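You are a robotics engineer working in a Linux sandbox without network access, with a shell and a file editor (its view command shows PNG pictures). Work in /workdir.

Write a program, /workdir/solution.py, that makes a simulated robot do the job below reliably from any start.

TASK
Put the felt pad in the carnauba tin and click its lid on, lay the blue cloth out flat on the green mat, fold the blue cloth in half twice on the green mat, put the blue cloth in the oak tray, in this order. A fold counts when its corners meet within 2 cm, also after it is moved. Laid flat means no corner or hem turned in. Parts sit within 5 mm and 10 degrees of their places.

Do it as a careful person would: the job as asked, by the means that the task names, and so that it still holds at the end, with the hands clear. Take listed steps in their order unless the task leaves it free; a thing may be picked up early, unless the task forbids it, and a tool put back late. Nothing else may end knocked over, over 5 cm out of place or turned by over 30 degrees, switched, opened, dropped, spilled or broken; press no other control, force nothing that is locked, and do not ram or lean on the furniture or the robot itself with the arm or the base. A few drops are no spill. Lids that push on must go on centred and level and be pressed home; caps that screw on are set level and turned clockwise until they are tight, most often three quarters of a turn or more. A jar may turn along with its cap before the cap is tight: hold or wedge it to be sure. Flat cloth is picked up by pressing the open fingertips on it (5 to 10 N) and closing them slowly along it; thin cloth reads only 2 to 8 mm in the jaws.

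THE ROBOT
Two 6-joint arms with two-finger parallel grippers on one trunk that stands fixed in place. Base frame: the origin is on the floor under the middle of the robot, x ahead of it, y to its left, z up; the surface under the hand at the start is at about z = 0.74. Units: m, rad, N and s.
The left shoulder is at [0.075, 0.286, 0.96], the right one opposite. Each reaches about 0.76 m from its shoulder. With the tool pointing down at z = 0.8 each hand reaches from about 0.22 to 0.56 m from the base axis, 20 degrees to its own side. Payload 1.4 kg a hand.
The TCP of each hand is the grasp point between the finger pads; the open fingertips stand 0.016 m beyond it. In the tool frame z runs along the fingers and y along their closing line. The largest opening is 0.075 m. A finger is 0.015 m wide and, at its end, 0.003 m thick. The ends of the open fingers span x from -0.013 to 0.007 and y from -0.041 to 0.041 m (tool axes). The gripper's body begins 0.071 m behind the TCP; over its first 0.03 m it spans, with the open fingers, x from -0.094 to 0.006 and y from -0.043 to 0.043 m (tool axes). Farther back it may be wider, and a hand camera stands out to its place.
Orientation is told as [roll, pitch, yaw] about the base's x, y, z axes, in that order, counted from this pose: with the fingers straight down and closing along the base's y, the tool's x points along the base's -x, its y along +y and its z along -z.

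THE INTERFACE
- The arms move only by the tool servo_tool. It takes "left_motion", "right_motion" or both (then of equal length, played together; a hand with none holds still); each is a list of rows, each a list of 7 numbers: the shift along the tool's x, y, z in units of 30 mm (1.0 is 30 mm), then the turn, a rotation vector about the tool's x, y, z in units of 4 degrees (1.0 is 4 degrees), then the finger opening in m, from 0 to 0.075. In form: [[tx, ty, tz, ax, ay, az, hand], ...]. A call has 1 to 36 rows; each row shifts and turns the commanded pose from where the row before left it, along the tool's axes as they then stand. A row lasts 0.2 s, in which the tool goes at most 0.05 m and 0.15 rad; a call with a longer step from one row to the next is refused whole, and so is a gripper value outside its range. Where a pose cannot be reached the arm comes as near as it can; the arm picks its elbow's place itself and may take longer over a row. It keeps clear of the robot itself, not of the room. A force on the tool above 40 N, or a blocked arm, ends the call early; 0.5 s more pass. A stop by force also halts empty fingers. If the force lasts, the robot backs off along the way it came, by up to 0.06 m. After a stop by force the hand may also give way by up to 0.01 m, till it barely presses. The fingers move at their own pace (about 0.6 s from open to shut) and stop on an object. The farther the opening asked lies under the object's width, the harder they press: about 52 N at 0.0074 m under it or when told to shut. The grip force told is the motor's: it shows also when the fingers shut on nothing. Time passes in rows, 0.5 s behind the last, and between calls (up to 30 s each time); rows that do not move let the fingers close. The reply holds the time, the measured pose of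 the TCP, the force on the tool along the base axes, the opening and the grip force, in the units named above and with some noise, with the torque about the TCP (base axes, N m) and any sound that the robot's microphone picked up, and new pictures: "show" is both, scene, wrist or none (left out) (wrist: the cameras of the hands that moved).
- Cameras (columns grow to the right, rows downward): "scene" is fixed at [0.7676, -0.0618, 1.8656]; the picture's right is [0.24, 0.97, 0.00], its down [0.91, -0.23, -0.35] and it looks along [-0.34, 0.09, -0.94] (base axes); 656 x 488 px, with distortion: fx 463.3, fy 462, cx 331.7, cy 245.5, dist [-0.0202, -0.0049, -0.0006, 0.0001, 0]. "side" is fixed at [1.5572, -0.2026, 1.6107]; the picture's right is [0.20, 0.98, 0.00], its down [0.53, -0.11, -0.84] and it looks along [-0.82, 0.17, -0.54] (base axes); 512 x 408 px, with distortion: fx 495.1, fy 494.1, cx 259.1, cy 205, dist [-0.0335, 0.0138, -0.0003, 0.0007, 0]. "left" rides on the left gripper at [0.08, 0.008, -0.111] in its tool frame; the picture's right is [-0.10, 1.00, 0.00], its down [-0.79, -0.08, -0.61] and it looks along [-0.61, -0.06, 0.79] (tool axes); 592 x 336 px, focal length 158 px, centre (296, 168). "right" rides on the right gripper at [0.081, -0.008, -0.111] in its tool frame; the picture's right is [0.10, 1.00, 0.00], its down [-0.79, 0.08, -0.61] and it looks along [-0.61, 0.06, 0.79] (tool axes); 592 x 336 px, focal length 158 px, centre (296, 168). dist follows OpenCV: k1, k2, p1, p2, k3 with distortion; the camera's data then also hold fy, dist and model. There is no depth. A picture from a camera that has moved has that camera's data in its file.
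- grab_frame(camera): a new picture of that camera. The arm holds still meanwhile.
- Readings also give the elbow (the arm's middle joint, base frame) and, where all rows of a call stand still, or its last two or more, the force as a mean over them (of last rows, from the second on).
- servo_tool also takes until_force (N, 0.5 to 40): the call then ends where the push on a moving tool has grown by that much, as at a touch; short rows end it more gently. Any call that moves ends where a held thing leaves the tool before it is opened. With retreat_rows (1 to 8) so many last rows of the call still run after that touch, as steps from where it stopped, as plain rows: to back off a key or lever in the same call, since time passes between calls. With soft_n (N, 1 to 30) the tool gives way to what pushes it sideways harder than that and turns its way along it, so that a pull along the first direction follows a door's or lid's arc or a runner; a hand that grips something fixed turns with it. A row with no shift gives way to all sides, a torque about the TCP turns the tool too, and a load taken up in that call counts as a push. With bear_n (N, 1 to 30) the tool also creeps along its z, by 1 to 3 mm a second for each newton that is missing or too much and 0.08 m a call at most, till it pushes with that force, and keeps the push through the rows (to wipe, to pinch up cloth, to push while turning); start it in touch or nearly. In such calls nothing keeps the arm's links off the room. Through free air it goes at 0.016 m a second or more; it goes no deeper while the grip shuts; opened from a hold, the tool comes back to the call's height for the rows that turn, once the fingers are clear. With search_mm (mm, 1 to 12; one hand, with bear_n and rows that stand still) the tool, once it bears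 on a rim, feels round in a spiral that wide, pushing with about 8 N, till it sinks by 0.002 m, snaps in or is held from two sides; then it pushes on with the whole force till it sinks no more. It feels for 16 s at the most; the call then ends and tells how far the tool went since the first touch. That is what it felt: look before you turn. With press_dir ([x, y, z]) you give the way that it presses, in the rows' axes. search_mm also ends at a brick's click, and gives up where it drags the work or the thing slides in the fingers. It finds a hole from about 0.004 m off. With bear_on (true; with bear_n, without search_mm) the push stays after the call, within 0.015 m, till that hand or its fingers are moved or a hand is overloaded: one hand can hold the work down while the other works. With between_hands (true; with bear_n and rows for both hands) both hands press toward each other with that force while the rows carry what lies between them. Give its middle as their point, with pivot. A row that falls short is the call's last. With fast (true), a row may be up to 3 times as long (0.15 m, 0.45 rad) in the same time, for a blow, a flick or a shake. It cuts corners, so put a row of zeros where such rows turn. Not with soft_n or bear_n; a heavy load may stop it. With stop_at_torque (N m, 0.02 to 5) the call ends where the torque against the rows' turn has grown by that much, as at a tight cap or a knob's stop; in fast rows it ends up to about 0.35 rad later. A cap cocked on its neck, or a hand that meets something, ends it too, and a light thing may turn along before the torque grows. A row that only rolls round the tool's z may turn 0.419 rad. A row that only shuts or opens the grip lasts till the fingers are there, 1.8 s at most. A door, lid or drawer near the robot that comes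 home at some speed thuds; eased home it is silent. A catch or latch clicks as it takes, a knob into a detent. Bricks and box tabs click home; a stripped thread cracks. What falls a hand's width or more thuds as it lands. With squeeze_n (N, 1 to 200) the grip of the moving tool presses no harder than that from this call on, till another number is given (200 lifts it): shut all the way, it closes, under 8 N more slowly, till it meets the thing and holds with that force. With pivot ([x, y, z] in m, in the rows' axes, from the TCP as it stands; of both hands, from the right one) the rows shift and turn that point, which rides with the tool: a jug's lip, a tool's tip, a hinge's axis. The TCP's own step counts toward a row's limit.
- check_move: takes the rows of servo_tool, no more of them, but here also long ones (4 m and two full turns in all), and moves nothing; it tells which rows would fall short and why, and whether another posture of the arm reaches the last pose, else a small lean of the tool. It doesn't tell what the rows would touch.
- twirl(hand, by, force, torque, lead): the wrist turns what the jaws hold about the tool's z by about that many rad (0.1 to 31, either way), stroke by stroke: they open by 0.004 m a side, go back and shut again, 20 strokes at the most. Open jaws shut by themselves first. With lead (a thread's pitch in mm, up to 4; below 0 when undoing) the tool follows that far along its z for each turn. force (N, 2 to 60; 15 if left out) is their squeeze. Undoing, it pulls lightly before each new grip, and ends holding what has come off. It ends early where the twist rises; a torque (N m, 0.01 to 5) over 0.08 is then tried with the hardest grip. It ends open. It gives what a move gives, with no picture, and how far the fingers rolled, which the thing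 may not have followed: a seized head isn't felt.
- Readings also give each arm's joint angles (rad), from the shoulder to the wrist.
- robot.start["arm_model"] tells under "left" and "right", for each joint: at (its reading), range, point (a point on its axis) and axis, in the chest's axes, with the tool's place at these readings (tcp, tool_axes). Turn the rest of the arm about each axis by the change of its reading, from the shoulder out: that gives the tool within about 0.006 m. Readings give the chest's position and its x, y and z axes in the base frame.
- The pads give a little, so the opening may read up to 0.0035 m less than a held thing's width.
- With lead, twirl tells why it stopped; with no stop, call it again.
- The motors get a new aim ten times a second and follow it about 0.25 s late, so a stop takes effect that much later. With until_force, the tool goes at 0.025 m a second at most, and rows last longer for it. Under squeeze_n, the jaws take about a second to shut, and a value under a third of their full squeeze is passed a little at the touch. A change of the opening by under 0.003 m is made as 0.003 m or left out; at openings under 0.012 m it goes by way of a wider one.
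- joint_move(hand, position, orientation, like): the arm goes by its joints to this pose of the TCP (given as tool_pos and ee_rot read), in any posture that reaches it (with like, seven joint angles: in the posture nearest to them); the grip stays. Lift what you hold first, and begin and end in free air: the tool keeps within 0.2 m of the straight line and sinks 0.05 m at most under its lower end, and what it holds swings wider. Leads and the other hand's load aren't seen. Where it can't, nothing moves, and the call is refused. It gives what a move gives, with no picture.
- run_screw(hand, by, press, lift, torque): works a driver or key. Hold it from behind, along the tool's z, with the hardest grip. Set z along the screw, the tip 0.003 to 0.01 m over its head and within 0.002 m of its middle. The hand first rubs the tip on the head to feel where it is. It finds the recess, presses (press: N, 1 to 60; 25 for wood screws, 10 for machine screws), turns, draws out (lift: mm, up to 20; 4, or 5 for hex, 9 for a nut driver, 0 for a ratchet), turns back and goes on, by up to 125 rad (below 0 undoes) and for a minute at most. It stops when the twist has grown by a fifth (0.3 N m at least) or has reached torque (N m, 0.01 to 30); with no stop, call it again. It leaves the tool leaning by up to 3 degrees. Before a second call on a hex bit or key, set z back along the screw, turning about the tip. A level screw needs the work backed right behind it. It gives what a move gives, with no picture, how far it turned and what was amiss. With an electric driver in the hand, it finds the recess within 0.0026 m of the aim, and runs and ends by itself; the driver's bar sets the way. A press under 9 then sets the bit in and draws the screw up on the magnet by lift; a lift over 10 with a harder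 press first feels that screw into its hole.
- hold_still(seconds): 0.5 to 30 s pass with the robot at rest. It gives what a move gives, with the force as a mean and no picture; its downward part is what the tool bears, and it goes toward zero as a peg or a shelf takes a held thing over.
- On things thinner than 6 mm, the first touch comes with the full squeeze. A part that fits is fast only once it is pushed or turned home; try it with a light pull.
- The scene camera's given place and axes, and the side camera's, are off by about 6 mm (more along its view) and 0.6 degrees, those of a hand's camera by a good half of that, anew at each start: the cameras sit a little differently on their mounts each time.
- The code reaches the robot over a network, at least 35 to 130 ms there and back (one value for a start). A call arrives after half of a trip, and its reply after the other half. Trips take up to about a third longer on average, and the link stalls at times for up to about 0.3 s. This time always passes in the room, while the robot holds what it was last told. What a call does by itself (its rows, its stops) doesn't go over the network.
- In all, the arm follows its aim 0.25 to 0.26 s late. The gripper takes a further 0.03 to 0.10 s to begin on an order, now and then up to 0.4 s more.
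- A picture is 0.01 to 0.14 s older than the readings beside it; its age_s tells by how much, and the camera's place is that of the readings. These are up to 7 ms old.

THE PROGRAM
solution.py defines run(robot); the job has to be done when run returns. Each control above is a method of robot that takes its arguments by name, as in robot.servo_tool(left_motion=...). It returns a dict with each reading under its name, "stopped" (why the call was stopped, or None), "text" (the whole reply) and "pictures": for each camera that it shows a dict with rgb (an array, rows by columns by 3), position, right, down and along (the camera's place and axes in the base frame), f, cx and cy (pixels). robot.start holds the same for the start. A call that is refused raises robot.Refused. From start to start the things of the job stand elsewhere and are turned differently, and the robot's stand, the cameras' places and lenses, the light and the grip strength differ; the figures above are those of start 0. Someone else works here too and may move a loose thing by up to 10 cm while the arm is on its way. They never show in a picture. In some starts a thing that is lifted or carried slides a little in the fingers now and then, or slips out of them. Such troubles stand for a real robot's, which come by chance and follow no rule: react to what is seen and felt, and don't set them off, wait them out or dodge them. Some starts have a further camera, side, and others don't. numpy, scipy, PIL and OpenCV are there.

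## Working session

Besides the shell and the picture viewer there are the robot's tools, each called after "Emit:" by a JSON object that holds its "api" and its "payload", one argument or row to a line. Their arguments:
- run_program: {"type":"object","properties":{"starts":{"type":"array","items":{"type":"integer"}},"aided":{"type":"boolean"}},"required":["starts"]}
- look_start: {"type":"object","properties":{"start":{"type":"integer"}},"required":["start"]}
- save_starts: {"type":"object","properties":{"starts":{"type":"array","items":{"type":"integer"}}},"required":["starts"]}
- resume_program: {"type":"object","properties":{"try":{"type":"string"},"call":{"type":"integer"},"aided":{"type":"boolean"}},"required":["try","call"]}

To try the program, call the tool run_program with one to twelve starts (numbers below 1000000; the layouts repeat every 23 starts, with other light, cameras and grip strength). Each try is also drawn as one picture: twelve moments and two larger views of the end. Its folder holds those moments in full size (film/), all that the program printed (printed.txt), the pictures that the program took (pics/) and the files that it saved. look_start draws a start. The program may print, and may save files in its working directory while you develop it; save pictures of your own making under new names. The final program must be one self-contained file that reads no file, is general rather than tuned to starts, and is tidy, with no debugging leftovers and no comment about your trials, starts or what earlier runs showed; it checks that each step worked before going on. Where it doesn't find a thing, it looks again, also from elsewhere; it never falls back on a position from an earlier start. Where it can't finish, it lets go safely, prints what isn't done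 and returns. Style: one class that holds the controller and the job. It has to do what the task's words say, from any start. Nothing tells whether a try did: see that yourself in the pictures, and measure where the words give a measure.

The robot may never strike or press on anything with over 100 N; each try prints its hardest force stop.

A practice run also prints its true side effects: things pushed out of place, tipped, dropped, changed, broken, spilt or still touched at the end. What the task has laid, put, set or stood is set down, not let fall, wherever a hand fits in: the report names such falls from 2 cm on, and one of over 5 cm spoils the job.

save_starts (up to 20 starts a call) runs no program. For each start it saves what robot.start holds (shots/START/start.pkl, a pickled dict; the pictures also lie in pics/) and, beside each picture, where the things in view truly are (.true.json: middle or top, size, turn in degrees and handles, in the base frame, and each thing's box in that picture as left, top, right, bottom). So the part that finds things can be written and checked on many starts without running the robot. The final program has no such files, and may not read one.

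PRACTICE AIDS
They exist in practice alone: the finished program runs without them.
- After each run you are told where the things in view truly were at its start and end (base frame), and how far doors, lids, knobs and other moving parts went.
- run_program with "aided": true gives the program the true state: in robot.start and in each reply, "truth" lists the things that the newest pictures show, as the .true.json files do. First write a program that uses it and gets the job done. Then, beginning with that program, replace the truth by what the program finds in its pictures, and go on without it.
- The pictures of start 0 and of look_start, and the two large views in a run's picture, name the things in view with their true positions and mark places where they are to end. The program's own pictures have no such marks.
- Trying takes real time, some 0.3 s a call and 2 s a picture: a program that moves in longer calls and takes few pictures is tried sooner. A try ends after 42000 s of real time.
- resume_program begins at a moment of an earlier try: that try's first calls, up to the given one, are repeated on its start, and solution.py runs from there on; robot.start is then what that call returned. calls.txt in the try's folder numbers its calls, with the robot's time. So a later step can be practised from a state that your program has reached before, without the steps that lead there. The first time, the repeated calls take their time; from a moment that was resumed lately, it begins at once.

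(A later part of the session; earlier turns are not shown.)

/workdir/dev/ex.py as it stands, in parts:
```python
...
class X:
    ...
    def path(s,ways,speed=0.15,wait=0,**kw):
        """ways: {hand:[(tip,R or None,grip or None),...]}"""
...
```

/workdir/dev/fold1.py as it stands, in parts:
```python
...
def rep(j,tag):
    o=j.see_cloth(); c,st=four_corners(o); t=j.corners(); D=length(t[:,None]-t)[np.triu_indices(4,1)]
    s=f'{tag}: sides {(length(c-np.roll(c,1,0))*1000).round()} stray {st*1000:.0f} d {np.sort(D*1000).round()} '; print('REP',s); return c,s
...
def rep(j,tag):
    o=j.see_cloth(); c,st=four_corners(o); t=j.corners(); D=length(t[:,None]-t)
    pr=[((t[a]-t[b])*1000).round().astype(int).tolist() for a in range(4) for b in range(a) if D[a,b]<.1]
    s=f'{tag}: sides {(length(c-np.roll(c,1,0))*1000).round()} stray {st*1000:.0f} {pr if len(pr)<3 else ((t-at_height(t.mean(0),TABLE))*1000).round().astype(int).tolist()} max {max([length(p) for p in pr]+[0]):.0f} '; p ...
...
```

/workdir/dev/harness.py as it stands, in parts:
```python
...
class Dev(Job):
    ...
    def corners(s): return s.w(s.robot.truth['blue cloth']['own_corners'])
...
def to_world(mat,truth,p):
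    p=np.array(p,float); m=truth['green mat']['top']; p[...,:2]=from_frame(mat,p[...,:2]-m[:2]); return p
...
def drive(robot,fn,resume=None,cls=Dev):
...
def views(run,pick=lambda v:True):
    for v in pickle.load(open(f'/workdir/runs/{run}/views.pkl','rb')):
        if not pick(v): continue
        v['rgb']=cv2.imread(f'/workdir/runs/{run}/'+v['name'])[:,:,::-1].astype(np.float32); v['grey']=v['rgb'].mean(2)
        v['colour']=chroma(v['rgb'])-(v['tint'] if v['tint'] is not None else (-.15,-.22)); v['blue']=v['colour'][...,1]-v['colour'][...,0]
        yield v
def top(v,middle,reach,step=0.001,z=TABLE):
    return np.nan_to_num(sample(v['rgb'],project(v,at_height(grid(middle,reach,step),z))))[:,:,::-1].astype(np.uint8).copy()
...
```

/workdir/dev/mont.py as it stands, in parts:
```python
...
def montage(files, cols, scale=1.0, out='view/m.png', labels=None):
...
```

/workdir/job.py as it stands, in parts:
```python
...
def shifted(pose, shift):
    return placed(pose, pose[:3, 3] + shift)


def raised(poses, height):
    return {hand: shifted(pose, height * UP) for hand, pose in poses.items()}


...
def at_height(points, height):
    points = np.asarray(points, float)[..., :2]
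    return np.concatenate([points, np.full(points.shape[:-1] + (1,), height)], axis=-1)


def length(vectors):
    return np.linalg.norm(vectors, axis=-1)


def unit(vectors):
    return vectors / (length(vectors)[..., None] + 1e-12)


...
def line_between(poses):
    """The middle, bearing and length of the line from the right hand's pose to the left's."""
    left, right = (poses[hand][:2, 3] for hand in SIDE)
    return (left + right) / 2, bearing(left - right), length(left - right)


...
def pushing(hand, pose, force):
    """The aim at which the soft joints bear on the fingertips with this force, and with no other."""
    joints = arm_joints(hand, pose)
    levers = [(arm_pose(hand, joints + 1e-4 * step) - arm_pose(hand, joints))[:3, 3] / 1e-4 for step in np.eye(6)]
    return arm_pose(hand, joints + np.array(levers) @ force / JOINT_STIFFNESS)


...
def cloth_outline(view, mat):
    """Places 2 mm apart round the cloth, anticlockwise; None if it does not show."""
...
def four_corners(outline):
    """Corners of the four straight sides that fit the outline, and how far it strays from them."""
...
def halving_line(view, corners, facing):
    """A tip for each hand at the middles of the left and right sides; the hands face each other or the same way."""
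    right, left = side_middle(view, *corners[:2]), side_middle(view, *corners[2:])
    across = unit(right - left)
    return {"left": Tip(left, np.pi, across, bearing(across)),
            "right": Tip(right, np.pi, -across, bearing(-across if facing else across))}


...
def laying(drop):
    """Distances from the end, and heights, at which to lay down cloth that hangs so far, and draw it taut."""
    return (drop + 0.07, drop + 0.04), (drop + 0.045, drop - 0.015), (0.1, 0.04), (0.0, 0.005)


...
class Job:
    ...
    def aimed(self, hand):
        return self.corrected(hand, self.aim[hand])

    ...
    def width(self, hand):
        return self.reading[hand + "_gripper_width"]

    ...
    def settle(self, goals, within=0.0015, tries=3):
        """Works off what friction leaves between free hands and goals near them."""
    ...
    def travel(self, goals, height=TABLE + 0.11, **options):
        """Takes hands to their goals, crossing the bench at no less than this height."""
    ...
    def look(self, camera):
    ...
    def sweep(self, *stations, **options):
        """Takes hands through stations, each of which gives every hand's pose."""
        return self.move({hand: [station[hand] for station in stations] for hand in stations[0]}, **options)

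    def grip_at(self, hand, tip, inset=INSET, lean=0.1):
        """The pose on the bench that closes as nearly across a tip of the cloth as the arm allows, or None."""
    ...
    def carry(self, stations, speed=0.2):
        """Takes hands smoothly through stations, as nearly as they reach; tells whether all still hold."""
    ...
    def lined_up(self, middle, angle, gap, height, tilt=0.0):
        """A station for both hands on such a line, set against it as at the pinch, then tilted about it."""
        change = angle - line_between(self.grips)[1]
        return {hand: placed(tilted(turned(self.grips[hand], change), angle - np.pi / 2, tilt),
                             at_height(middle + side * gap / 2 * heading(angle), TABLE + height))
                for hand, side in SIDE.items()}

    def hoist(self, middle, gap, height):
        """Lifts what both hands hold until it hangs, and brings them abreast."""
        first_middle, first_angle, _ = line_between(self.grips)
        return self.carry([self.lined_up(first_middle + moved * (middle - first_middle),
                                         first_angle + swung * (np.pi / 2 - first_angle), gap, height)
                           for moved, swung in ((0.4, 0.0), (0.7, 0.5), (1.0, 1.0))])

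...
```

```bash
cd /workdir && cat src/70_cloth.py src/90_tail.py
```

```text
    # ------------------------------------------------------------ handling cloth

    def see_cloth(self):
        self.park()
        self.scene = self.look("scene")
        return cloth_outline(self.scene, self.mat)

    def sweep(self, *stations, **options):
        """Takes hands through stations, each of which gives every hand's pose."""
        return self.move({hand: [station[hand] for station in stations] for hand in stations[0]}, **options)

    def grip_at(self, hand, tip, inset=INSET, lean=0.1):
        """The pose on the bench that closes as nearly across a tip of the cloth as the arm allows, or None."""
        point = at_height(tip.place + inset * tip.inward, TABLE)
        facing = outward(hand, point)
        twist = wrapped(bearing(tip.inward) - facing, np.pi) if tip.yaw is None else wrapped(tip.yaw - facing)
        for share in np.linspace(1, 0, 21):
            pose = self.reaching(hand, point, lean, facing + share * twist)
            if pose is not None:
                return pose
        return None

    def arms_clear(self, goals):
        motions = {hand + "_motion": [row_between(self.aim[hand], self.as_read(hand, pose), PINCH)]
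                   for hand, pose in goals.items()}
        return "other arm" not in self.robot.check_move(**motions)["text"]

    def pinch(self, tips, inset=INSET, opening=PINCH, lean=0.1, force=5, slow=2):
        """Pinches the cloth up at each hand's tip, deeper and wider where that fails; tells whether all hold."""
        for more in (0.0, 0.005, 0.012):
            grips = {hand: self.grip_at(hand, tip, inset + more, lean) for hand, tip in tips.items()
                     if not (more and self.holding(hand))}
            if not grips or any(pose is None for pose in grips.values()):
                break
            middle = np.mean([pose[:3, 3] for pose in grips.values()], axis=0)
            apart = {hand: shifted(pose, 0.05 * UP + (0.12 - min(length(pose[:3, 3] - middle), 0.12))
                                   * unit(pose[:3, 3] - middle)) for hand, pose in grips.items()}
            if not (more or self.travel(apart, opening=opening, height=TABLE + 0.08)):
                return False
            self.sweep(raised(grips, 0.017), opening=opening + 2 * more)
            self.settle(raised(grips, 0.014), within=0.002, tries=2)
            down = raised(grips, -0.001)
            self.sweep(down, {hand: pushing(hand, pose, -force * UP) for hand, pose in down.items()}, rows=2)
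            self.sweep(dict.fromkeys(grips), opening=0.0, rows=slow, squeeze_n=200)
            self.sweep(down, raised(grips, 0.02), rows=2)
            self.grips.update(grips)
        return self.holding(*tips)

    def holding(self, *hands):
        return all(0.0008 < self.width(hand) < 0.025 for hand in hands)

    def let_go(self, *hands, opening=PINCH):
        self.sweep(dict.fromkeys(hands), opening=opening)
        self.sweep({hand: shifted(self.aimed(hand), 0.02 * UP - 0.03 * self.aimed(hand)[:3, 2]) for hand in hands},
                   speed=0.12)

    def carry(self, stations, speed=0.2):
        """Takes hands smoothly through stations, as nearly as they reach; tells whether all still hold."""
        steps = []
        for first, second in zip([{hand: self.aimed(hand) for hand in stations[0]}] + stations, stations):
            count = max(rows_between(first[hand], second[hand], 0.95 * speed) for hand in first)
            steps += [{hand: self.nearest_to(hand, blend(first[hand], second[hand], (row + 1) / count))
                       for hand in first} for row in range(count)]
        return self.sweep(*steps, speed=speed, calm=True) and self.holding(*stations[0])

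    def lined_up(self, middle, angle, gap, height, tilt=0.0):
        """A station for both hands on such a line, set against it as at the pinch, then tilted about it."""
        change = angle - line_between(self.grips)[1]
        return {hand: placed(tilted(turned(self.grips[hand], change), angle - np.pi / 2, tilt),
                             at_height(middle + side * gap / 2 * heading(angle), TABLE + height))
                for hand, side in SIDE.items()}

    def hoist(self, middle, gap, height):
        """Lifts what both hands hold until it hangs, and brings them abreast."""
        first_middle, first_angle, _ = line_between(self.grips)
        return self.carry([self.lined_up(first_middle + moved * (middle - first_middle),
                                         first_angle + swung * (np.pi / 2 - first_angle), gap, height)
                           for moved, swung in ((0.4, 0.0), (0.7, 0.5), (1.0, 1.0))])

    def stretch(self):
        """Draws the hands apart until the cloth between them is taut; tells how far apart that is."""
        for _ in range(10):
            self.sweep({hand: shifted(self.aimed(hand), [0, 0.015 * side, 0]) for hand, side in SIDE.items()}, rows=2)
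            gap = self.tip("left")[1] - self.tip("right")[1]
            if self.aimed("left")[1, 3] - self.aimed("right")[1, 3] - gap > 0.014 or not self.holding(*SIDE):
                break
        return gap

    def hang_out(self, tip):
        """Lifts the cloth by one tip and draws it out on the bench, so that its farthest corner trails."""
        x, y = self.spot[0] - 0.02, max(self.mat[1] - 0.09, -0.15)
        if self.pinch({"left": tip}):
            way = [(max(y, tip.place[1] - 0.2), 0.47), (y, 0.47), (y + 0.08, 0.4), (y + 0.4, 0.06), (y + 0.48, 0.01)]
            self.carry([{"left": leaning([x, across, TABLE + height], -0.6, 0.1)} for across, height in way])
        self.let_go("left")

    def lay_out(self, tips, middle, trail):
        """Lifts the cloth by two tips, stretches it and lays it down about the middle, trailing along x so."""
        end = middle - trail * (CLOTH / 2 - 0.016)
        way = [(np.clip(end + rest * trail, [0.25, -1], [0.72, 1]), height) for rest, height in laying(0.9 * CLOTH)]
        if self.pinch(tips) and self.hoist(way[0][0], line_between(self.grips)[2] - 0.035, way[0][1]):
            gap = self.stretch() - 0.006
            self.carry([self.lined_up(place, np.pi / 2, gap, height) for place, height in way], 0.16)
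        self.let_go(*SIDE)

    def best_pair(self, outline, released):
        """The two tips most like neighbouring corners that the hands can take, and how unlike they are."""
        def flaws(left, right):
            bulge = aside(left.place, right.place, outline)
            return (abs(length(left.place - right.place) - CLOTH) + min(bulge.max(), -bulge.min())
                    + 0.01 * (bulge.mean() < 0)
                    + sum(0.04 * abs(tip.angle - np.pi / 2)
                          + 0.03 * any(length(tip.place - place) < 0.06 for place in released)
                          for tip in (left, right)))

        for left, right in sorted(permutations(tips_of(outline), 2), key=lambda pair: flaws(*pair)):
            hem = left.place - right.place
            if abs(bearing(hem) - np.pi / 2) < 1.1 and 0.18 < length(hem) < 1.12 * CLOTH:
                grips = {"left": self.grip_at("left", left), "right": self.grip_at("right", right)}
                if all(pose is not None for pose in grips.values()) and self.arms_clear(grips):
                    return {"left": left, "right": right}, flaws(left, right)
        return None, np.inf

    def smooth(self, corners, left=3, right=0):
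        """Presses on the two near corners and strokes them outward."""
        tips = {"left": corner_tip(corners, left), "right": corner_tip(corners, right)}
        grips = {hand: self.grip_at(hand, tip) for hand, tip in tips.items()}
        if all(pose is not None for pose in grips.values()) and self.travel(raised(grips, 0.02), opening=0.0):
            self.settle(raised(grips, 0.02), within=0.003, tries=1)
            out = {hand: at_height(-tip.inward, 0) for hand, tip in tips.items()}
            self.sweep(grips, {hand: pushing(hand, pose, -4 * UP) for hand, pose in grips.items()},
                       {hand: pushing(hand, shifted(pose, 0.015 * out[hand]), 2 * out[hand] - 4 * UP)
                        for hand, pose in grips.items()}, rows=3)
            self.sweep(raised({hand: self.pose(hand) for hand in SIDE}, 0.04))

    def flatten(self):
        """Lays the cloth out again and again, by the best corners that show, until it lies flat on the mat."""
        outline, released, tries = self.see_cloth(), [], 0
        for attempt in range(16):
            pair, flaws = self.best_pair(outline, released)
            if flaws > 0.2 or tries == 5 or (attempt == 0 and spread_of(outline) < 0.55):
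                tips = [tip for tip in tips_of(outline) if self.grip_at("left", tip) is not None]
                self.hang_out(max(tips, key=lambda tip: length(tip.place - outline.mean(axis=0))))
                outline, released, tries = self.see_cloth(), [], 0
                continue
            side = np.sign(aside(pair["left"].place, pair["right"].place, outline).mean())
            last = side > 0 and flaws < 0.1 and spread_of(outline) > 0.55
            print("LAY", round(flaws, 3), side, last)
            self.lay_out(pair, self.spot if last else np.array([self.spot[0], max(0, self.mat[1] + 0.08)]), np.array([side, 0]))
            released, tries = [self.tip(hand)[:2] for hand in SIDE], tries + 1
            outline = self.see_cloth()
            if last and misshape(outline, (CLOTH, CLOTH)) < 0.016:
                self.smooth(four_corners(outline)[0])
                outline = self.see_cloth()
                if misshape(outline, (CLOTH, CLOTH)) < 0.009:
                    return outline
            elif misshape(outline, (CLOTH, CLOTH)) < 0.016:
                released = []
        raise RuntimeError("the cloth would not lie flat")

    def halve(self, tips, middle, lean, inset, opening, tilt=0.7, slack=0.0):
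        """Pinches the fold line up at both ends, so that the halves hang together, and lays them about the middle."""
        way = [(middle + [rest - CLOTH / 4 + 0.008, 0], max(height, 0.012)) for rest, height in laying(CLOTH / 2)]
        if self.pinch(tips, inset, opening, lean, 10):
            gap = line_between(self.grips)[2] - slack
            print("WIDTHS", [self.width(hand) for hand in SIDE])
            if self.hoist(way[0][0], gap, way[0][1]):
                self.snap("hang", "side")
                self.carry([self.lined_up(place, np.pi / 2, gap, height, tilt) for place, height in way], 0.12)
        self.let_go(*SIDE, opening=0.024)

    def swivel(self, corners, goal):
        """Presses on two opposite corners of the halved cloth and turns it on the mat, till its fold lies on the right."""
        middle, angle = corners.mean(axis=0), np.pi / 2 - bearing(corners[1:3].mean(axis=0) - corners.mean(axis=0))
        tips = {"left": corner_tip(corners, 2), "right": corner_tip(corners, 0)}
        stations, pressed = [], []
        for part in np.linspace(0, 1, 21):
            frame = np.r_[middle + part * (goal - middle), part * angle]
            points = {hand: from_frame(frame, tip.place + 0.045 * tip.inward - middle) for hand, tip in tips.items()}
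            stations.append({hand: self.nearest_to(hand, leaning(at_height(point, TABLE + 0.003),
                                                                 frame[2] - 0.8 - 0.5 * SIDE[hand], 0.0))
                             for hand, point in points.items()})
            pressed.append({hand: pushing(hand, pose, at_height(unit(points[hand] - frame[:2]), -6))
                            for hand, pose in stations[-1].items()})
        self.travel(raised(stations[0], 0.025), opening=0.0)
        self.sweep(stations[0], pressed[0], rows=2)
        self.sweep(*pressed, speed=0.1)
        self.sweep(stations[-1], raised(stations[-1], 0.04))
        self.park("left")

    def drag_in(self, tip, inset, opening, way, lean=0.1):
        if self.pinch({"right": tip}, inset, opening, lean, 10):
            print("WIDTHS", self.width("right"))
            self.snap("held", "right")
            way = [{"right": shifted(self.grips["right"], at_height(-far * tip.inward, height))} for far, height in way]
            self.carry(way[:2], 0.08)
            self.snap("hang", "side")
            self.carry(way[2:], 0.08)
            self.snap("laid", "right")
        self.let_go("right")

    def steer(self, middle, yaw, goal, angle):
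        """Presses the open fingers on the folded cloth, and slides and turns it as a whole."""
        poses = [self.reaching("right", at_height(middle + part * (goal - middle), TABLE + 0.004), yaw=yaw + part * angle)
                 for part in np.linspace(0, 1, 16)]
        if all(pose is not None for pose in poses) and self.travel({"right": shifted(poses[0], 0.025 * UP)}, opening=OPEN):
            self.go("right", poses[0], pushing("right", poses[0], -6 * UP), rows=2)
            self.go("right", *(pushing("right", pose, -6 * UP) for pose in poses), speed=0.08, rest=1)
            self.go("right", shifted(self.pose("right"), 0.04 * UP))

    def stow(self, tip, inset=0.025, opening=0.05, low=0):
        """Takes the folded cloth by its closed corner and lays it along a diagonal of the tray's well."""
        if self.pinch({"right": tip}, inset, opening, force=10):
            print("WIDTHS", self.width("right"))
            grip = self.grips["right"]
            trail = 1.0 + wrapped(self.tray[2] + np.pi / 4 - 1.0, np.pi / 2)
            drop = CLOTH / np.sqrt(2) - inset
            end = self.tray[:2] - (drop - inset) / 2 * heading(trail)
            pose = tilted(turned(grip, trail - bearing(tip.inward)), trail, 0.0 if low else 0.5)
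            if low:
                way = [shifted(grip, low * UP)] + [placed(pose, at_height(end + rest * heading(trail), TABLE + height))
                                                   for rest, height in ((0.3, low), (0.16, low), (0.08, 0.035), (0, 0.02))]
            else:
                way = [placed(grip, at_height(tip.place + 0.6 * drop * tip.inward, TABLE + drop + 0.07))]
                way += [placed(pose, at_height(end + 0.85 * rest * heading(trail), TRAY_FLOOR + height + 0.007))
                        for rest, height in laying(drop)]
            self.carry([{"right": pose} for pose in way[:2]], 0.12)
            self.snap("hang", "side")
            self.carry([{"right": pose} for pose in way[2:]], 0.1)
        self.let_go("right")

def run(robot):
    Job(robot).run()
```

```bash
cd /workdir && cat dev/harness.py dev/fold1.py; echo ------; cat runs/038_start0/solution.py; echo ------; cat solution.py
```

```text
import sys, os, time, pickle, copy, traceback, shutil, re
sys.path[:0]=['/workdir','/workdir/dev']
import job
from job import *
np.set_printoptions(precision=3,suppress=True,linewidth=220)
class Spy:
    def __init__(s,robot): s.r=robot; s.start=robot.start; s.Refused=robot.Refused; s.n=0; s.truth={}; s.take(robot.start); s.job=None; s.states={}; s.t=robot.start.get('time_s',0)
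    def take(s,r):
        for t in r.get('truth') or []: s.truth[t['name']+(' floor' if t['name']=='oak tray' and 'top' in t else '')]=t
    def __getattr__(s,name):
        def f(**kw):
            if s.job: s.states[s.n]={k:(v if k=='gripper' else copy.deepcopy(v)) for k,v in s.job.__dict__.items() if k not in('robot','views','scene')}
            t=time.time(); r=getattr(s.r,name)(**kw); s.n+=1; s.take(r)
            if name in('servo_tool','joint_move'):
                j=s.job; j.note(r); who=[f.name for f in traceback.extract_stack()[:-1] if f.name not in('play','move','go','travel')][-1]
                extra=[l for l in r['text'].split('\n') if 'reach' in l or not re.match(r'(left|right)[_ ]|time_s|chest|stopped in',l)]
                print(f"#{s.n} t{r['time_s']:.0f}+{r['time_s']-s.t:.1f} {who}",*[f"{h[0]}{j.tip(h)} F{np.round(r[h+'_wrist_force']).astype(int)} w{r[h+'_gripper_width']*1000:.1f} g{r[h+'_grasp_force']:.0f}" for h in SIDE if h+'_motion' in kw or kw.get('hand')==h],(r['stopped'] or '')[:75],*extra)
                s.t=r['time_s']
            return r
        return f
class Dev(Job):
    def __init__(s,robot,state=None):
        spy=Spy(robot); s.views=[]
        if state is None: super().__init__(spy)
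        else: s.__dict__.update(state); s.robot=spy
        spy.job=s
    def look(s,camera,tag=None):
        v=super().look(camera); tag=tag or traceback.extract_stack()[-2].name
        name=f'v/{s.robot.n:03d}_{camera}_{tag}.png'; os.makedirs('v',exist_ok=True); cv2.imwrite(name,v['rgb'][:,:,::-1].astype(np.uint8))
        s.views.append(dict({k:x for k,x in v.items() if k not in('rgb','grey','colour','blue')},name=name,n=s.robot.n,camera=camera,tag=tag,tint=s.tint[camera],truth=copy.deepcopy(s.robot.truth),mat=s.mat,tray=s.tray,hands={h:s.pose(h) for h in SIDE},widths={h:s.width(h) for h in SIDE}))
        return v
    def snap(s,tag,*cams):
        for c in cams:
            try: s.look(c,tag)
            except s.robot.Refused: pass
        if 'blue cloth' in s.robot.truth: print('   ',tag,s.corners().round(3).tolist(),s.robot.truth['blue cloth'].get('lies_open'),s.robot.truth['blue cloth']['top_z'])
    def w(s,p): return to_world(s.mat,s.robot.truth,p)
    def corners(s): return s.w(s.robot.truth['blue cloth']['own_corners'])
    def true(s,name): return s.w(s.robot.truth[name]['centre'])
    def fit_arm(s,hand,views):
        t=time.process_time(); r=super().fit_arm(hand,views); print('fit',hand,'px',r,'cpu %.1f'%(time.process_time()-t),((s.errors[hand]-USUAL_ERRORS)/ERROR_SPREAD).round(1)); return r
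def to_world(mat,truth,p):
    p=np.array(p,float); m=truth['green mat']['top']; p[...,:2]=from_frame(mat,p[...,:2]-m[:2]); return p
def start_no(): return int(re.search(r'start(\d+)',os.getcwd()).group(1))
def drive(robot,fn,resume=None,cls=Dev):
    out=sys.stdout; sys.stdout=open('log.txt','w',buffering=1); shutil.copy('/workdir/job.py','job_used.py'); t=time.time()
    j=cls(robot,state_at(*resume) if resume else None); msg=None
    if resume: j.robot.n=resume[1]
    try: msg=fn(j)
    except Exception as e: traceback.print_exc(file=sys.stdout); msg='EXC '+repr(e)
    finally:
        j.robot.states[j.robot.n]={k:v for k,v in j.__dict__.items() if k not in('robot','views','scene')}
        pickle.dump(j.views,open('views.pkl','wb')); pickle.dump(j.robot.states,open('states.pkl','wb')); print('RESULT',msg); sys.stdout=out
    print(msg or '','real %.0f cpu %.0f'%(time.time()-t,time.process_time()))
def views(run,pick=lambda v:True):
    for v in pickle.load(open(f'/workdir/runs/{run}/views.pkl','rb')):
        if not pick(v): continue
        v['rgb']=cv2.imread(f'/workdir/runs/{run}/'+v['name'])[:,:,::-1].astype(np.float32); v['grey']=v['rgb'].mean(2)
        v['colour']=chroma(v['rgb'])-(v['tint'] if v['tint'] is not None else (-.15,-.22)); v['blue']=v['colour'][...,1]-v['colour'][...,0]
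        yield v
def top(v,middle,reach,step=0.001,z=TABLE):
    return np.nan_to_num(sample(v['rgb'],project(v,at_height(grid(middle,reach,step),z))))[:,:,::-1].astype(np.uint8).copy()
def offline(run,n):
    j=Job.__new__(Job); j.__dict__.update(state_at(run,n)); return j
def state_at(run,n):
    S=pickle.load(open(f'/workdir/runs/{run}/states.pkl','rb')); return dict(dict(grips={}),**S[n])|dict(aim=S[n-1]['aim'],opening=S[n-1]['opening'])
from harness import *
def ordered(j):
    c=j.corners(); return np.argsort((bearing(c[:,:2]-c[:,:2].mean(0))))
def fold1(j,rel=0.,turnto=None,inset=.02,opening=.038,off=(.014,.022),zend=.008,brush=0,arc=.105,side=0):
    j.look('scene','pre'); k=ordered(j); c=j.corners()[k][:,:2]
    ex=unit(c[1]+c[2]-c[0]-c[3]); ey=heading(bearing(ex)+np.pi/2); src={'left':c[3],'right':c[0]}; dst={'left':c[2],'right':c[1]}
    tips={}
    for h,s in SIDE.items():
        inw=heading(bearing(ex)+s*(-.785+rel)); p=src[h]+inset*unit(ex-s*ey)+side*unit(ex+s*ey); tips[h]=Tip(0,p-inset*inw,1.57,inw)
    ok=j.pinch(tips,inset,opening); print('PINCH',ok,[j.width(h) for h in SIDE])
    picks={h:j.tip(h)[:2] for h in SIDE}; drops={h:dst[h]-off[0]*ex-s*off[1]*ey for h,s in SIDE.items()}
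    yaws={h:yaw_of(j.aim[h]) if turnto is None else s*turnto for h,s in SIDE.items()}
    way=[({h:drops[h]+(1-part)*ex*((picks[h]-drops[h])@ex) for h in SIDE},z) for part,z in((.25,arc*.85),(.55,arc),(.85,arc*.6),(1.,.02),(1,zend))]
    j.carry(way,yaws,.12); j.snap('folded','left','right','side')
    j.sweep(dict.fromkeys(SIDE),opening=opening)
    if brush: j.sweep({h:shifted(j.aimed(h),at_height(brush*unit(ex+s*ey),0)) for h,s in SIDE.items()},speed=.06)
    j.sweep(raised({h:j.aimed(h) for h in SIDE},.05)); j.snap('free','left','right'); j.see_cloth(); c2=j.corners()[k]
    return f'top-bottom L{((c2[3]-c2[2])*1000).round()} R{((c2[0]-c2[1])*1000).round()} bottom moved {((c2[[2,1],:2]-c[[2,1]])*1000).round().tolist()}'
def rep(j,tag):
    o=j.see_cloth(); c,st=four_corners(o); t=j.corners(); D=length(t[:,None]-t)[np.triu_indices(4,1)]
    s=f'{tag}: sides {(length(c-np.roll(c,1,0))*1000).round()} stray {st*1000:.0f} d {np.sort(D*1000).round()} '; print('REP',s); return c,s
def mid1(j,c,inset=.015,trail=1):
    l,r=(c[2]+c[3])/2,(c[0]+c[1])/2; u=unit(l-r); mid=(l+r)/2
    ok=j.pinch({'left':Tip(0,l,3.14,-u),'right':Tip(0,r,3.14,u)},inset,.045); print('PINCH',ok,[j.width(h) for h in SIDE])
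    gap=length(l-r)-2*inset-.004; Y={'left':-1.57,'right':1.57}; t=np.array([trail,0]); end=mid-.13*t
    j.carry([(abreast(mid,gap),.2),(abreast(end+.22*t,gap),.2)],Y,.15); j.snap('hang','side','left')
    j.carry([(abreast(end+.2*t,gap),.15),(abreast(end+.08*t,gap),.03),(abreast(end,gap),.005)],Y,.12); j.snap('laid','left')
    j.let_go(*SIDE)
def mid2(j,c,h='right'):
    mid=c.mean(0); ex=unit(c[1]+c[2]-c[0]-c[3]); t=heading(bearing(ex)+np.pi/2)
    ok=j.pinch({h:Tip(0,mid,3.14,ex)},0,.05); print('PINCH',ok,j.width(h)); Y={h:yaw_of(j.aim[h])}; end=mid-.1*t
    j.carry([({h:mid},.2),({h:end+.22*t},.2)],Y,.15); j.snap('hang2','side')
    j.carry([({h:end+.2*t},.15),({h:end+.08*t},.03),({h:end},.005)],Y,.12); j.let_go(h)
def rep(j,tag):
    o=j.see_cloth(); c,st=four_corners(o); t=j.corners(); D=length(t[:,None]-t)
    pr=[((t[a]-t[b])*1000).round().astype(int).tolist() for a in range(4) for b in range(a) if D[a,b]<.1]
    s=f'{tag}: sides {(length(c-np.roll(c,1,0))*1000).round()} stray {st*1000:.0f} {pr if len(pr)<3 else ((t-at_height(t.mean(0),TABLE))*1000).round().astype(int).tolist()} max {max([length(p) for p in pr]+[0]):.0f} '; print('REP',s); return c,s
def topple(j,tips,lean=.1,peak=.155,sgn=1,drag=.02):
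    ok=j.pinch(tips,.013,.045,lean); print('WIDTHS',ok,[j.width(h) for h in SIDE])
    m,a,g=j.span(); t=sgn*heading(a-np.pi/2)
    j.carry([j.lined_up(m+u*t,a,g-.003,h) for u,h in((.03,peak-.03),(.03,peak),(0,peak-.005),(-.07,peak*.6),(-.125-drag,.005))],.1,lean); j.snap('laid','left'); j.let_go(*SIDE)
def sfold(j,tips,hem,angle,lean=.1,inset=.02,opening=.038,slack=.025,L=.298,fast=False):
    ok=j.pinch(tips,inset,opening,lean); print('WIDTHS',ok,[j.width(h) for h in SIDE]); j.snap('pinched','left','right')
    t=heading(angle-np.pi/2); g=j.span()[2]-slack
    j.hoist(hem-.04*t,angle,g,L+.02,lean); j.snap('hang','side')
    j.carry([j.lined_up(hem+u*t,angle,g,h) for u,h in((-.02,L-.02),(.215,.14),(.21,.09),(.11,.08))],.12,lean); j.snap('half','left','right')
    c=j.corners(); k=np.argsort(c[:,2]); lo=sorted(c[k[:2],:2],key=lambda p:-p@heading(angle)); m=(lo[0]+lo[1])/2; a=bearing(lo[0]-lo[1]); t=heading(a-np.pi/2)
    print('BOTTOM',m-hem,np.degrees(a-angle),length(lo[0]-lo[1]),g)
    j.carry([j.lined_up(m+u*t,a,g,h) for u,h in((.05,.04),(.018,.008))],.1,lean); j.snap('laid','left','right'); j.let_go(*SIDE)
def ctip(c,i): return Tip(c[i],1.57,unit(unit(c[i-1]-c[i])+unit(c[(i+1)%4]-c[i])))
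def drag(j,h,p,shift,force=3,opening=0.,yaw=None):
    g=j.reaching(h,at_height(p,TABLE+.004),.1,yaw); j.travel({h:shifted(g,.03*UP)},opening=opening,height=TABLE+.05); j.settle({h:shifted(g,.02*UP)},within=.003,tries=1)
    j.look(h,'pre'); c0=j.corners()
    j.go(h,g,pushing(h,g,-force*UP),rows=2); t0=j.tip(h); e=shifted(g,at_height(shift,0)); j.go(h,pushing(h,e,-force*UP+force*at_height(unit(np.array(shift)),0)),rows=4); t1=j.tip(h)
    j.go(h,placed(g,t1),placed(g,t1+.03*UP),rows=2); j.look(h,'drag'); d=((j.corners()-c0)*1000).round().astype(int).tolist()
    s=f'drag F{force} hand {((t1-t0)*1000).round()} corners {d}\n'; print(s); return s
def tray(j):
    w=j.w(j.robot.truth['oak tray floor']['top']); j.tray=np.r_[w[:2],bearing(j.true('oak tray')-w)]; return j.tray
def prep(j):
    j.calibrate(); j.spot=np.clip([.44,0],j.mat[:2]-.035,j.mat[:2]+.03)
    need=from_frame(tray(j),[[-.114,-.114],[.198,-.114],[.198,.114],[-.114,.114]])[:,1].max()-(j.spot[1]-CLOTH/2-.04)
    if need>.01: j.slide_tray(np.array([0,-need]))
    j.flatten(); tray(j); return 'flat %.2f #%d t%d '%(j.robot.truth['blue cloth']['lies_open'],j.robot.n,j.robot.t)
def rep(j,tag):
    o=j.see_cloth(); c,st=four_corners(o); t=j.corners(); D=np.sort(length(t[:,None]-t)[np.triu_indices(4,1)])*1000
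    print('REP',tag,'#',j.robot.n,'sides',(length(c-np.roll(c,1,0))*1000).round(),'stray %.0f'%(st*1000),((t-at_height(t.mean(0),TABLE))*1000).round().astype(int).tolist())
    return c,f'{tag} {D[0]:.0f}/{D[1]:.0f} ' if tag=='f1' else f'{tag} {D[-1]:.0f} '
def quickpad(j):
    h='right'; P=lambda p,z: j.reaching(h,at_height(p,z)); tin=j.true('carnauba wax tin')
    for k in range(3):
        pad=j.true('felt pad'); j.travel({h:P(pad,.785)},opening=.056); j.look(h,'pre')
        if length(pad-j.true('felt pad'))<.002: break
    j.go(h,P(pad,.759)); j.go(h,None,opening=0,squeeze_n=15); j.travel({h:P(tin,.81)}); j.settle({h:P(tin,.81)}); j.go(h,P(tin,.792)); j.go(h,None,opening=.048); j.park()
def pinch2(j,tips,inset,opening,lean,force,slide=0.,slow=2,lift=.015,rop=None):
    G={h:j.grip_at(h,t,inset,lean) for h,t in tips.items()}; u=unit(G['right'][:3,3]-G['left'][:3,3])
    j.travel({h:shifted(g,.05*UP-.055*SIDE[h]*u) for h,g in G.items()},opening=opening,height=TABLE+.08); j.sweep(raised(G,.017)); j.settle(raised(G,.014),within=.002,tries=2)
    R,L=G['right'],G['left']
    j.go('right',R,pushing('right',R,-6*UP),rows=2,opening=rop or opening); j.go('right',None,opening=0.,rows=2,squeeze_n=200); j.go('right',R,shifted(R,lift*UP),rows=2); j.look('left','one')
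    j.go('left',L,pushing('left',L,-force*UP),rows=2)
    j.sweep({'left':pushing('left',shifted(L,slide*u),-force*UP+(force*.7 if slide else 0)*u),'right':shifted(R,lift*UP+slide*u)},opening=0.,rows=slow,squeeze_n=200)
    G={h:shifted(g,slide*u) for h,g in G.items()}; j.sweep(raised(G,.02),rows=2); j.look('left','two'); j.grips.update(G); return True
------
import sys; sys.path.insert(0,'/workdir/dev')
from fold1 import *
def exp(j):
    c,_=four_corners(cloth_outline(j.look('scene','pre'),j.mat)); quickpad(j); j.smooth(c); j.park(); j.scene=j.look('scene','pre'); c,_=four_corners(cloth_outline(j.scene,j.mat)); m=j.mat; x=max(.44,m[0]-.11); tray(j)
    j.halve(halving_line(j.scene,c,True),np.array([x,j.spot[1]]),.1,.012,.036); c,a=rep(j,'f1')
    y=np.clip(0,m[1]-.1,m[1]+.1); j.swivel(c,np.array([j.spot[0],y])); c,a2=rep(j,'f1')
    j.halve(halving_line(j.scene,c,True),np.array([x,y]),.45,.018,.046); c,b=rep(j,'f2')
    yaw=bearing(c[1]+c[2]-c[0]-c[3]); t=1.57+wrapped(j.tray[2]-1.57,np.pi/2)
    if start_no()==7:
        j.steer(c.mean(0),yaw-.5,j.tray[:2]+.25*heading(t),t-yaw); c,e=rep(j,'steer'); p=(c[0]+c[1])/2; u=unit(c.mean(0)-p); D=(c.mean(0)-j.tray[:2])@u
        j.drag_in(Tip(p,3.14,u,bearing(u)-1.57),.015,.046,[(.01,.06),(.1,.06),(D-.06,.04),(D,.016)])
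    else:
        t-=np.pi/4; j.steer(c.mean(0),yaw,j.tray[:2]+.3*heading(t),t-np.pi/4-yaw); c,e=rep(j,'steer'); tip=ctip(c,0); D=(c.mean(0)-j.tray[:2])@tip.inward
        j.drag_in(tip,.025,.05,[(.015,.048),(.15,.048),(D-.06,.035),(D,.016)])
    c,d=rep(j,'tray'); return a+a2+b+e+d
def run(robot): drive(robot,exp,resume={7:('017_start7',86),0:('017_start0',97)}[start_no()])
------
import sys; sys.path.insert(0,'/workdir/dev')
from fold1 import *
k=int(os.path.basename(os.getcwd())[:3])-40
def exp(j):
    j.scene=j.look('scene','pre'); c,_=four_corners(cloth_outline(j.scene,j.mat))
    j.pinch=lambda t,i,o,l,f: pinch2(j,t,i,o,l,*[(8,),(6,.05,5),(22,)][k])
    j.halve(halving_line(j.scene,c,True),np.array([.44,0]),.45,.018,.044); c,b=rep(j,'f2'); return b
def run(robot): drive(robot,exp,resume=('038_start0',133))
```

```bash
cd /workdir && cat dev/fl.py dev/wv.py dev/fv.py dev/fv2.py dev/mont.py dev/ed.py; python3 dev/fl.py 038_start0 040_start0 042_start0 2>&1 | cut -c1-260; ls runs/038_start0/v runs/040_start0/v
```

```text
import sys,re
for r in sys.argv[1:]:
    print('==',r)
    for l in open(f'/workdir/runs/{r}/log.txt').read().split('\n'):
        if l.startswith('WIDTHS'): print('  w',l[7:],end='')
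        elif l.startswith('    hang'): print(' hz',[round((p[2]-.74)*1000) for p in eval(re.search(r'\[\[.*\]\]',l).group(0))],end='')
        elif l.startswith('REP'): print(' ',re.sub(r'sides.*stray','s',l[4:]).replace(', ',','))
        elif 'reach' in l or 'Error' in l: print('  !!',l[:14],l[-120:])
# wrist crops: python3 dev/wv.py regex cols scale runs...
import sys; sys.path.insert(0,'/workdir/dev')
from harness import *
from mont import montage
L=[(v['rgb'][60:230,196:396,::-1].astype(np.uint8).copy(),f"{r[:3]}:{v['n']}{v['tag']}") for r in sys.argv[4:] for v in views(r,lambda v:v['camera'] in SIDE and re.fullmatch(sys.argv[1],v['tag']))]
montage([x[0] for x in L],int(sys.argv[2]),float(sys.argv[3]),labels=[x[1] for x in L])
# fold views: python3 dev/fv.py runs...
import sys; sys.path.insert(0,'/workdir/dev')
from harness import *
from mont import montage
from cv import state
from sv import crop
R=[];L=[];lab=[];n=0
for r in sys.argv[1:]:
    row=[]
    for v in views(r,lambda v:v['tag']!='pre' and v['camera']!='right'):
        im=state(v,.0016,.192) if v['camera']=='scene' else crop(v,.2) if v['camera']=='side' else cv2.resize(v['rgb'][40:240,196:396,::-1].astype(np.uint8),(240,240))
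        row.append((im,r[:3]+v["tag"]))
    R.append(row); n=max(n,len(row))
n=min(n,10); F=[x for r in R for x in r+[(np.zeros((9,9,3),np.uint8),"")]*(-len(r)%n)]; montage([x[0] for x in F],n,min(.85,5.6/n),labels=[x[1] for x in F])
# last n scene states + hang views per run: python3 dev/fv2.py n cols runs...
import sys; sys.path.insert(0,'/workdir/dev')
from harness import *
from mont import montage
from cv import state
F=[]
for r in sys.argv[3:]:
    V=list(views(r,lambda v:v['camera']=='scene'))[-int(sys.argv[1]):]
    F+=[(state(v,.0023,.185),r.split('start')[1]+':'+str(v['n'])) for v in V]
montage([x[0] for x in F],int(sys.argv[2]),1,labels=[x[1] for x in F])
import sys, cv2, numpy as np
def montage(files, cols, scale=1.0, out='view/m.png', labels=None):
    ims=[cv2.imread(f) if isinstance(f,str) else f for f in files]
    ims=[cv2.resize(i,None,fx=scale,fy=scale,interpolation=cv2.INTER_AREA if scale<1 else cv2.INTER_CUBIC) for i in ims]
    h=max(i.shape[0] for i in ims); w=max(i.shape[1] for i in ims)
    rows=(len(ims)+cols-1)//cols
    M=np.zeros((rows*h,cols*w,3),np.uint8)
    for k,i in enumerate(ims):
        if labels: cv2.putText(i,str(labels[k]),(3,14),0,0.5,(0,0,255),1,cv2.LINE_AA)
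        M[k//cols*h:k//cols*h+i.shape[0],k%cols*w:k%cols*w+i.shape[1]]=i
    cv2.imwrite(out,M)
if __name__=='__main__':
    montage(sys.argv[4:],int(sys.argv[2]),float(sys.argv[3]),sys.argv[1],labels=[f.split('/')[-1][:-4] for f in sys.argv[4:]])
def sub(f,a,b):
    f='/workdir/src/'+f; s=open(f).read(); assert s.count(a)==1,(f,a,s.count(a)); open(f,'w').write(s.replace(a,b))
def between(f,a,b,new):
    f='/workdir/src/'+f; s=open(f).read(); i=s.index(a); k=s.index(b,i+1) if b else len(s); open(f,'w').write(s[:i]+new+s[k:])
== 038_start0
  w [0.0024, 0.0022] hz [55, 60, 66, 57]  f1 # 126 s 6 [[3,-166,4],[4,-160,6],[-10,166,7],[3,160,1]]
  f1 # 133 s 6 [[166,-12,4],[158,-10,7],[-166,4,8],[-158,17,1]]
  w [0.0024, 0.0024] hz [27, 62, 54, 29]  f2 # 146 s 29 [[17,-30,5],[-13,22,3],[-11,23,1],[8,-14,5]]
  steer # 152 s 33 [[27,-28,7],[-22,21,3],[-20,21,1],[15,-14,5]]
  w 0.0032 hz [7, 3, 1, 6]  tray # 167 s 25 [[36,-18,15],[-27,6,15],[-28,13,28],[18,0,14]]
== 040_start0
  w [0.0073, 0.0025] hz [58, 90, 64, 61]  f2 # 152 s 8 [[11,-6,7],[-11,-2,6],[-5,5,1],[4,4,6]]
== 042_start0
  w [0.0073, 0.0018] hz [50, 78, 50, 51]  f2 # 153 s 9 [[9,1,7],[-18,6,5],[1,-8,1],[8,2,3]]
runs/038_start0/v:
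098_scene_pre.png
100_right_pre.png
113_scene_pre.png
121_side_hang.png
126_scene_see_cloth.png
133_scene_see_cloth.png
141_side_hang.png
146_scene_see_cloth.png
152_scene_see_cloth.png
159_right_held.png
161_side_hang.png
163_right_laid.png
167_scene_see_cloth.png

runs/040_start0/v:
134_scene_pre.png
141_left_one.png
145_left_two.png
147_side_hang.png
152_scene_see_cloth.png
```

```bash
cd /workdir && python3 - <<'E'
import sys; sys.path.insert(0,'dev')
from harness import *
from mont import montage
F=[]
for r,n in (('038_start0',113),('038_start0',126),('038_start0',133),('040_start0',152)):
    v=next(views(r,lambda v:v['n']==n)); c=to_world(v['mat'],v['truth'],v['truth']['blue cloth']['own_corners']); o=cloth_outline(v,v['mat']); m=(o.min(0)+o.max(0))/2
    im=top(v,m,.19,.001)
    for p in c: cv2.circle(im,tuple(int(x) for x in ((p[:2]-m+.19)*1000)[::-1]),2,(0,0,255),-1)
    F.append(im)
for r,n in (('040_start0',141),('040_start0',145)):
    v=next(views(r,lambda v:v['n']==n)); F.append(cv2.resize(v['rgb'][50:240,200:390,::-1].astype(np.uint8),(381,381),interpolation=cv2.INTER_CUBIC))
montage(F,3)
E
```

```text
(no output)
```

View /workdir/view/m.png

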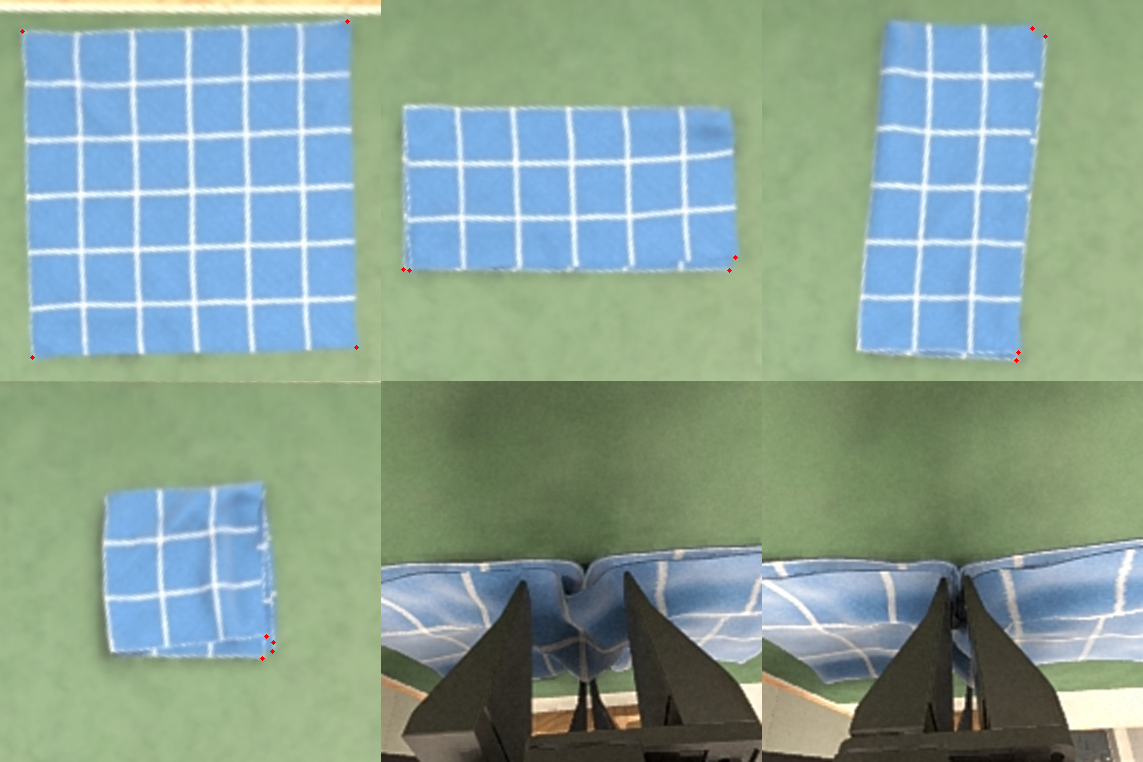

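```bash
cd /workdir && cat > dev/fold2.py <<'E'
from fold1 import *
def run_no(): return int(os.path.basename(os.getcwd())[:3])
def offs(j,tag,cam='left'):
    j.look(cam,tag); t=j.corners(); D=length(t[:,None]-t)
    if D.max()>.15:
        pr=sorted([(a,b) for a in range(4) for b in range(a) if D[a,b]<.12],key=lambda p:-t[p[0],1]); s=str([((t[a]-t[b])*1000).round().astype(int).tolist() for a,b in pr])
    else: s=str(((t-at_height(t.mean(0),TABLE))*1000).round().astype(int).tolist())+' %.0f'%(D.max()*1000)
    print('OFF',tag,s.replace(', ',',')); return s.replace(', ',',')
def ridge(j,tips,inset=(.018,.018),opening=(.026,.036),lean=.45,force=(4,8),lift=.015,seq=True):
    G={h:j.grip_at(h,tips[h],i,lean) for h,i in zip(SIDE,inset)}; u=unit(G['right'][:3,3]-G['left'][:3,3]); far=length(G['right'][:3,3]-G['left'][:3,3])>.2
    j.travel({h:shifted(g,.05*UP-(0 if far else .055)*SIDE[h]*u) for h,g in G.items()},opening=opening[1],height=TABLE+.08); j.sweep(raised(G,.017)); j.settle(raised(G,.014),within=.002,tries=2)
    R,L=G['right'],G['left']; j.look('left','over'); j.look('right','over')
    if seq:
        j.go('right',R,pushing('right',R,-force[1]*UP),rows=2); j.go('right',None,opening=0.,rows=2,squeeze_n=200); j.go('right',R,shifted(R,lift*UP),rows=2); j.look('left','one')
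        if force[0]>0: j.go('left',L,pushing('left',L,-force[0]*UP),rows=2,opening=opening[0])
        else: j.go('left',shifted(L,.005*UP),rows=2)
        j.go('left',None,opening=0.,rows=2,squeeze_n=200)
    else:
        j.sweep(G,{h:pushing(h,g,-force[1]*UP) for h,g in G.items()},rows=2); j.sweep(dict.fromkeys(G),opening=0.,rows=2,squeeze_n=200); j.sweep(G,rows=2)
    j.sweep(raised(G,.02),rows=2); j.look('left','two'); j.look('right','two'); j.grips.update(G); print('OFF w',[j.width(h) for h in SIDE])
def lay(j,middle,tilt=.7,slack=0.,zend=.012,release=0):
    way=[(middle+[rest-CLOTH/4+.008,0],max(height,zend)) for rest,height in laying(CLOTH/2)]
    gap=line_between(j.grips)[2]-slack; j.hoist(way[0][0],gap,way[0][1]); offs(j,'hang')
    j.carry([j.lined_up(p,np.pi/2,gap,h,tilt) for p,h in way],.12); offs(j,'laid')
    if release==0: j.sweep(dict.fromkeys(SIDE),opening=.024); offs(j,'open'); j.sweep({h:shifted(j.aimed(h),.02*UP-.03*j.aimed(h)[:3,2]) for h in SIDE},speed=.12)
    elif release==1: j.sweep(dict.fromkeys(SIDE),opening=.016); offs(j,'open'); j.sweep({h:shifted(j.aimed(h),[-.04,0,0]) for h in SIDE},speed=.08)
    elif release==2: j.sweep(dict.fromkeys(SIDE),opening=.016); offs(j,'open'); j.sweep({h:shifted(j.aimed(h),[-.015,.04*s,0]) for h,s in SIDE.items()},speed=.08)
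    s=offs(j,'free'); j.sweep(raised({h:j.aimed(h) for h in SIDE},.03)); return s
E
cat > solution.py <<'E'
import sys; sys.path.insert(0,'/workdir/dev')
from fold2 import *
k=run_no()-43
def exp(j):
    j.scene=j.look('scene','pre'); c,_=four_corners(cloth_outline(j.scene,j.mat)); tips=halving_line(j.scene,c,True)
    if k<3: ridge(j,tips,force=((0,8),(4,8),(0,8))[k],lift=(.015,.015,.03)[k]); s=lay(j,np.array([.44,0]),release=k)
    else: ridge(j,tips,inset=(.012,.012),lean=.1,seq=False); s=lay(j,np.array([.44,j.spot[1]]),release=k-3)
    rep(j,'f2'); return s
def run(robot): drive(robot,exp,resume=('038_start0',133 if k<3 else 113))
E
cat > dev/of.py <<'E'
import sys
for r in sys.argv[1:]:
    print(r[:3]+'/'+r.split('start')[1],' | '.join(l[4:].strip() for l in open(f'/workdir/runs/{r}/log.txt') if l.startswith('OFF')))
E
```

```text
(no output)
```

Emit:
{"api": "resume_program", "payload": {
  "try": "038_start0",
  "call": 133,
  "aided": true
}}

```text
start 0: the program ran to its end; ended at 314 s after 26 calls; force stops 0; side effects: none; picture: runs/043_start0/film.png
truly, at the start (base frame, m): felt pad middle [0.379, -0.412, 0.757], turned 95.0 degrees; carnauba tin lid middle [0.506, -0.334, 0.765], turned 5.0 degrees; blue cloth middle [0.497, 0.381, 0.759], its own corners [[0.464, 0.439, 0.741], [0.408, 0.352, 0.753], [0.602, 0.358, 0.741], [0.563, 0.501, 0.741]], 25% lying open; green mat top [0.47, 0.02, 0.74], turned -90.0 degrees; oak tray top [0.355, -0.394, 0.748], turned 95.0 degrees; oak tray middle [0.397, -0.39, 0.756], turned 95.0 degrees; carnauba wax tin middle [0.515, -0.429, 0.769], turned 95.0 degrees
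truly, at the end (base frame, m): felt pad middle [0.516, -0.429, 0.777], turned 100.0 degrees; carnauba tin lid middle [0.506, -0.334, 0.765], turned 5.0 degrees; blue cloth middle [0.48, -0.047, 0.752], its own corners [[0.598, -0.089, 0.744], [0.565, -0.046, 0.749], [0.558, -0.073, 0.743], [0.56, -0.047, 0.741]], 23% lying open; green mat top [0.47, 0.02, 0.74], turned -90.0 degrees; oak tray top [0.355, -0.394, 0.748], turned 95.0 degrees; oak tray middle [0.397, -0.39, 0.756], turned 95.0 degrees; carnauba wax tin middle [0.515, -0.429, 0.769], turned 95.0 degrees
[[28,-25,4],[-5,18,9],[-12,-9,3],[-10,17,1]] 57 real 110 cpu 1
```

Emit:
{"api": "resume_program", "payload": {
  "try": "038_start0",
  "call": 133,
  "aided": true
}}

```text
start 0: the program ran to its end; ended at 311 s after 26 calls; force stops 0; side effects: none; picture: runs/044_start0/film.png
truly, at the start (base frame, m): felt pad middle [0.379, -0.412, 0.757], turned 95.0 degrees; carnauba tin lid middle [0.506, -0.334, 0.765], turned 5.0 degrees; blue cloth middle [0.497, 0.381, 0.759], its own corners [[0.464, 0.439, 0.741], [0.408, 0.352, 0.753], [0.602, 0.358, 0.741], [0.563, 0.501, 0.741]], 25% lying open; green mat top [0.47, 0.02, 0.74], turned -90.0 degrees; oak tray top [0.355, -0.394, 0.748], turned 95.0 degrees; oak tray middle [0.397, -0.39, 0.756], turned 95.0 degrees; carnauba wax tin middle [0.515, -0.429, 0.769], turned 95.0 degrees
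truly, at the end (base frame, m): felt pad middle [0.516, -0.429, 0.777], turned 100.0 degrees; carnauba tin lid middle [0.506, -0.334, 0.765], turned 5.0 degrees; blue cloth middle [0.449, -0.016, 0.75], its own corners [[0.585, -0.099, 0.746], [0.493, 0.108, 0.741], [0.449, 0.131, 0.741], [0.496, -0.028, 0.741]], 37% lying open; green mat top [0.47, 0.02, 0.74], turned -90.0 degrees; oak tray top [0.355, -0.394, 0.748], turned 95.0 degrees; oak tray middle [0.397, -0.39, 0.756], turned 95.0 degrees; carnauba wax tin middle [0.515, -0.429, 0.769], turned 95.0 degrees
[[-46,23,0],[-89,72,-5]] real 112 cpu 1
```

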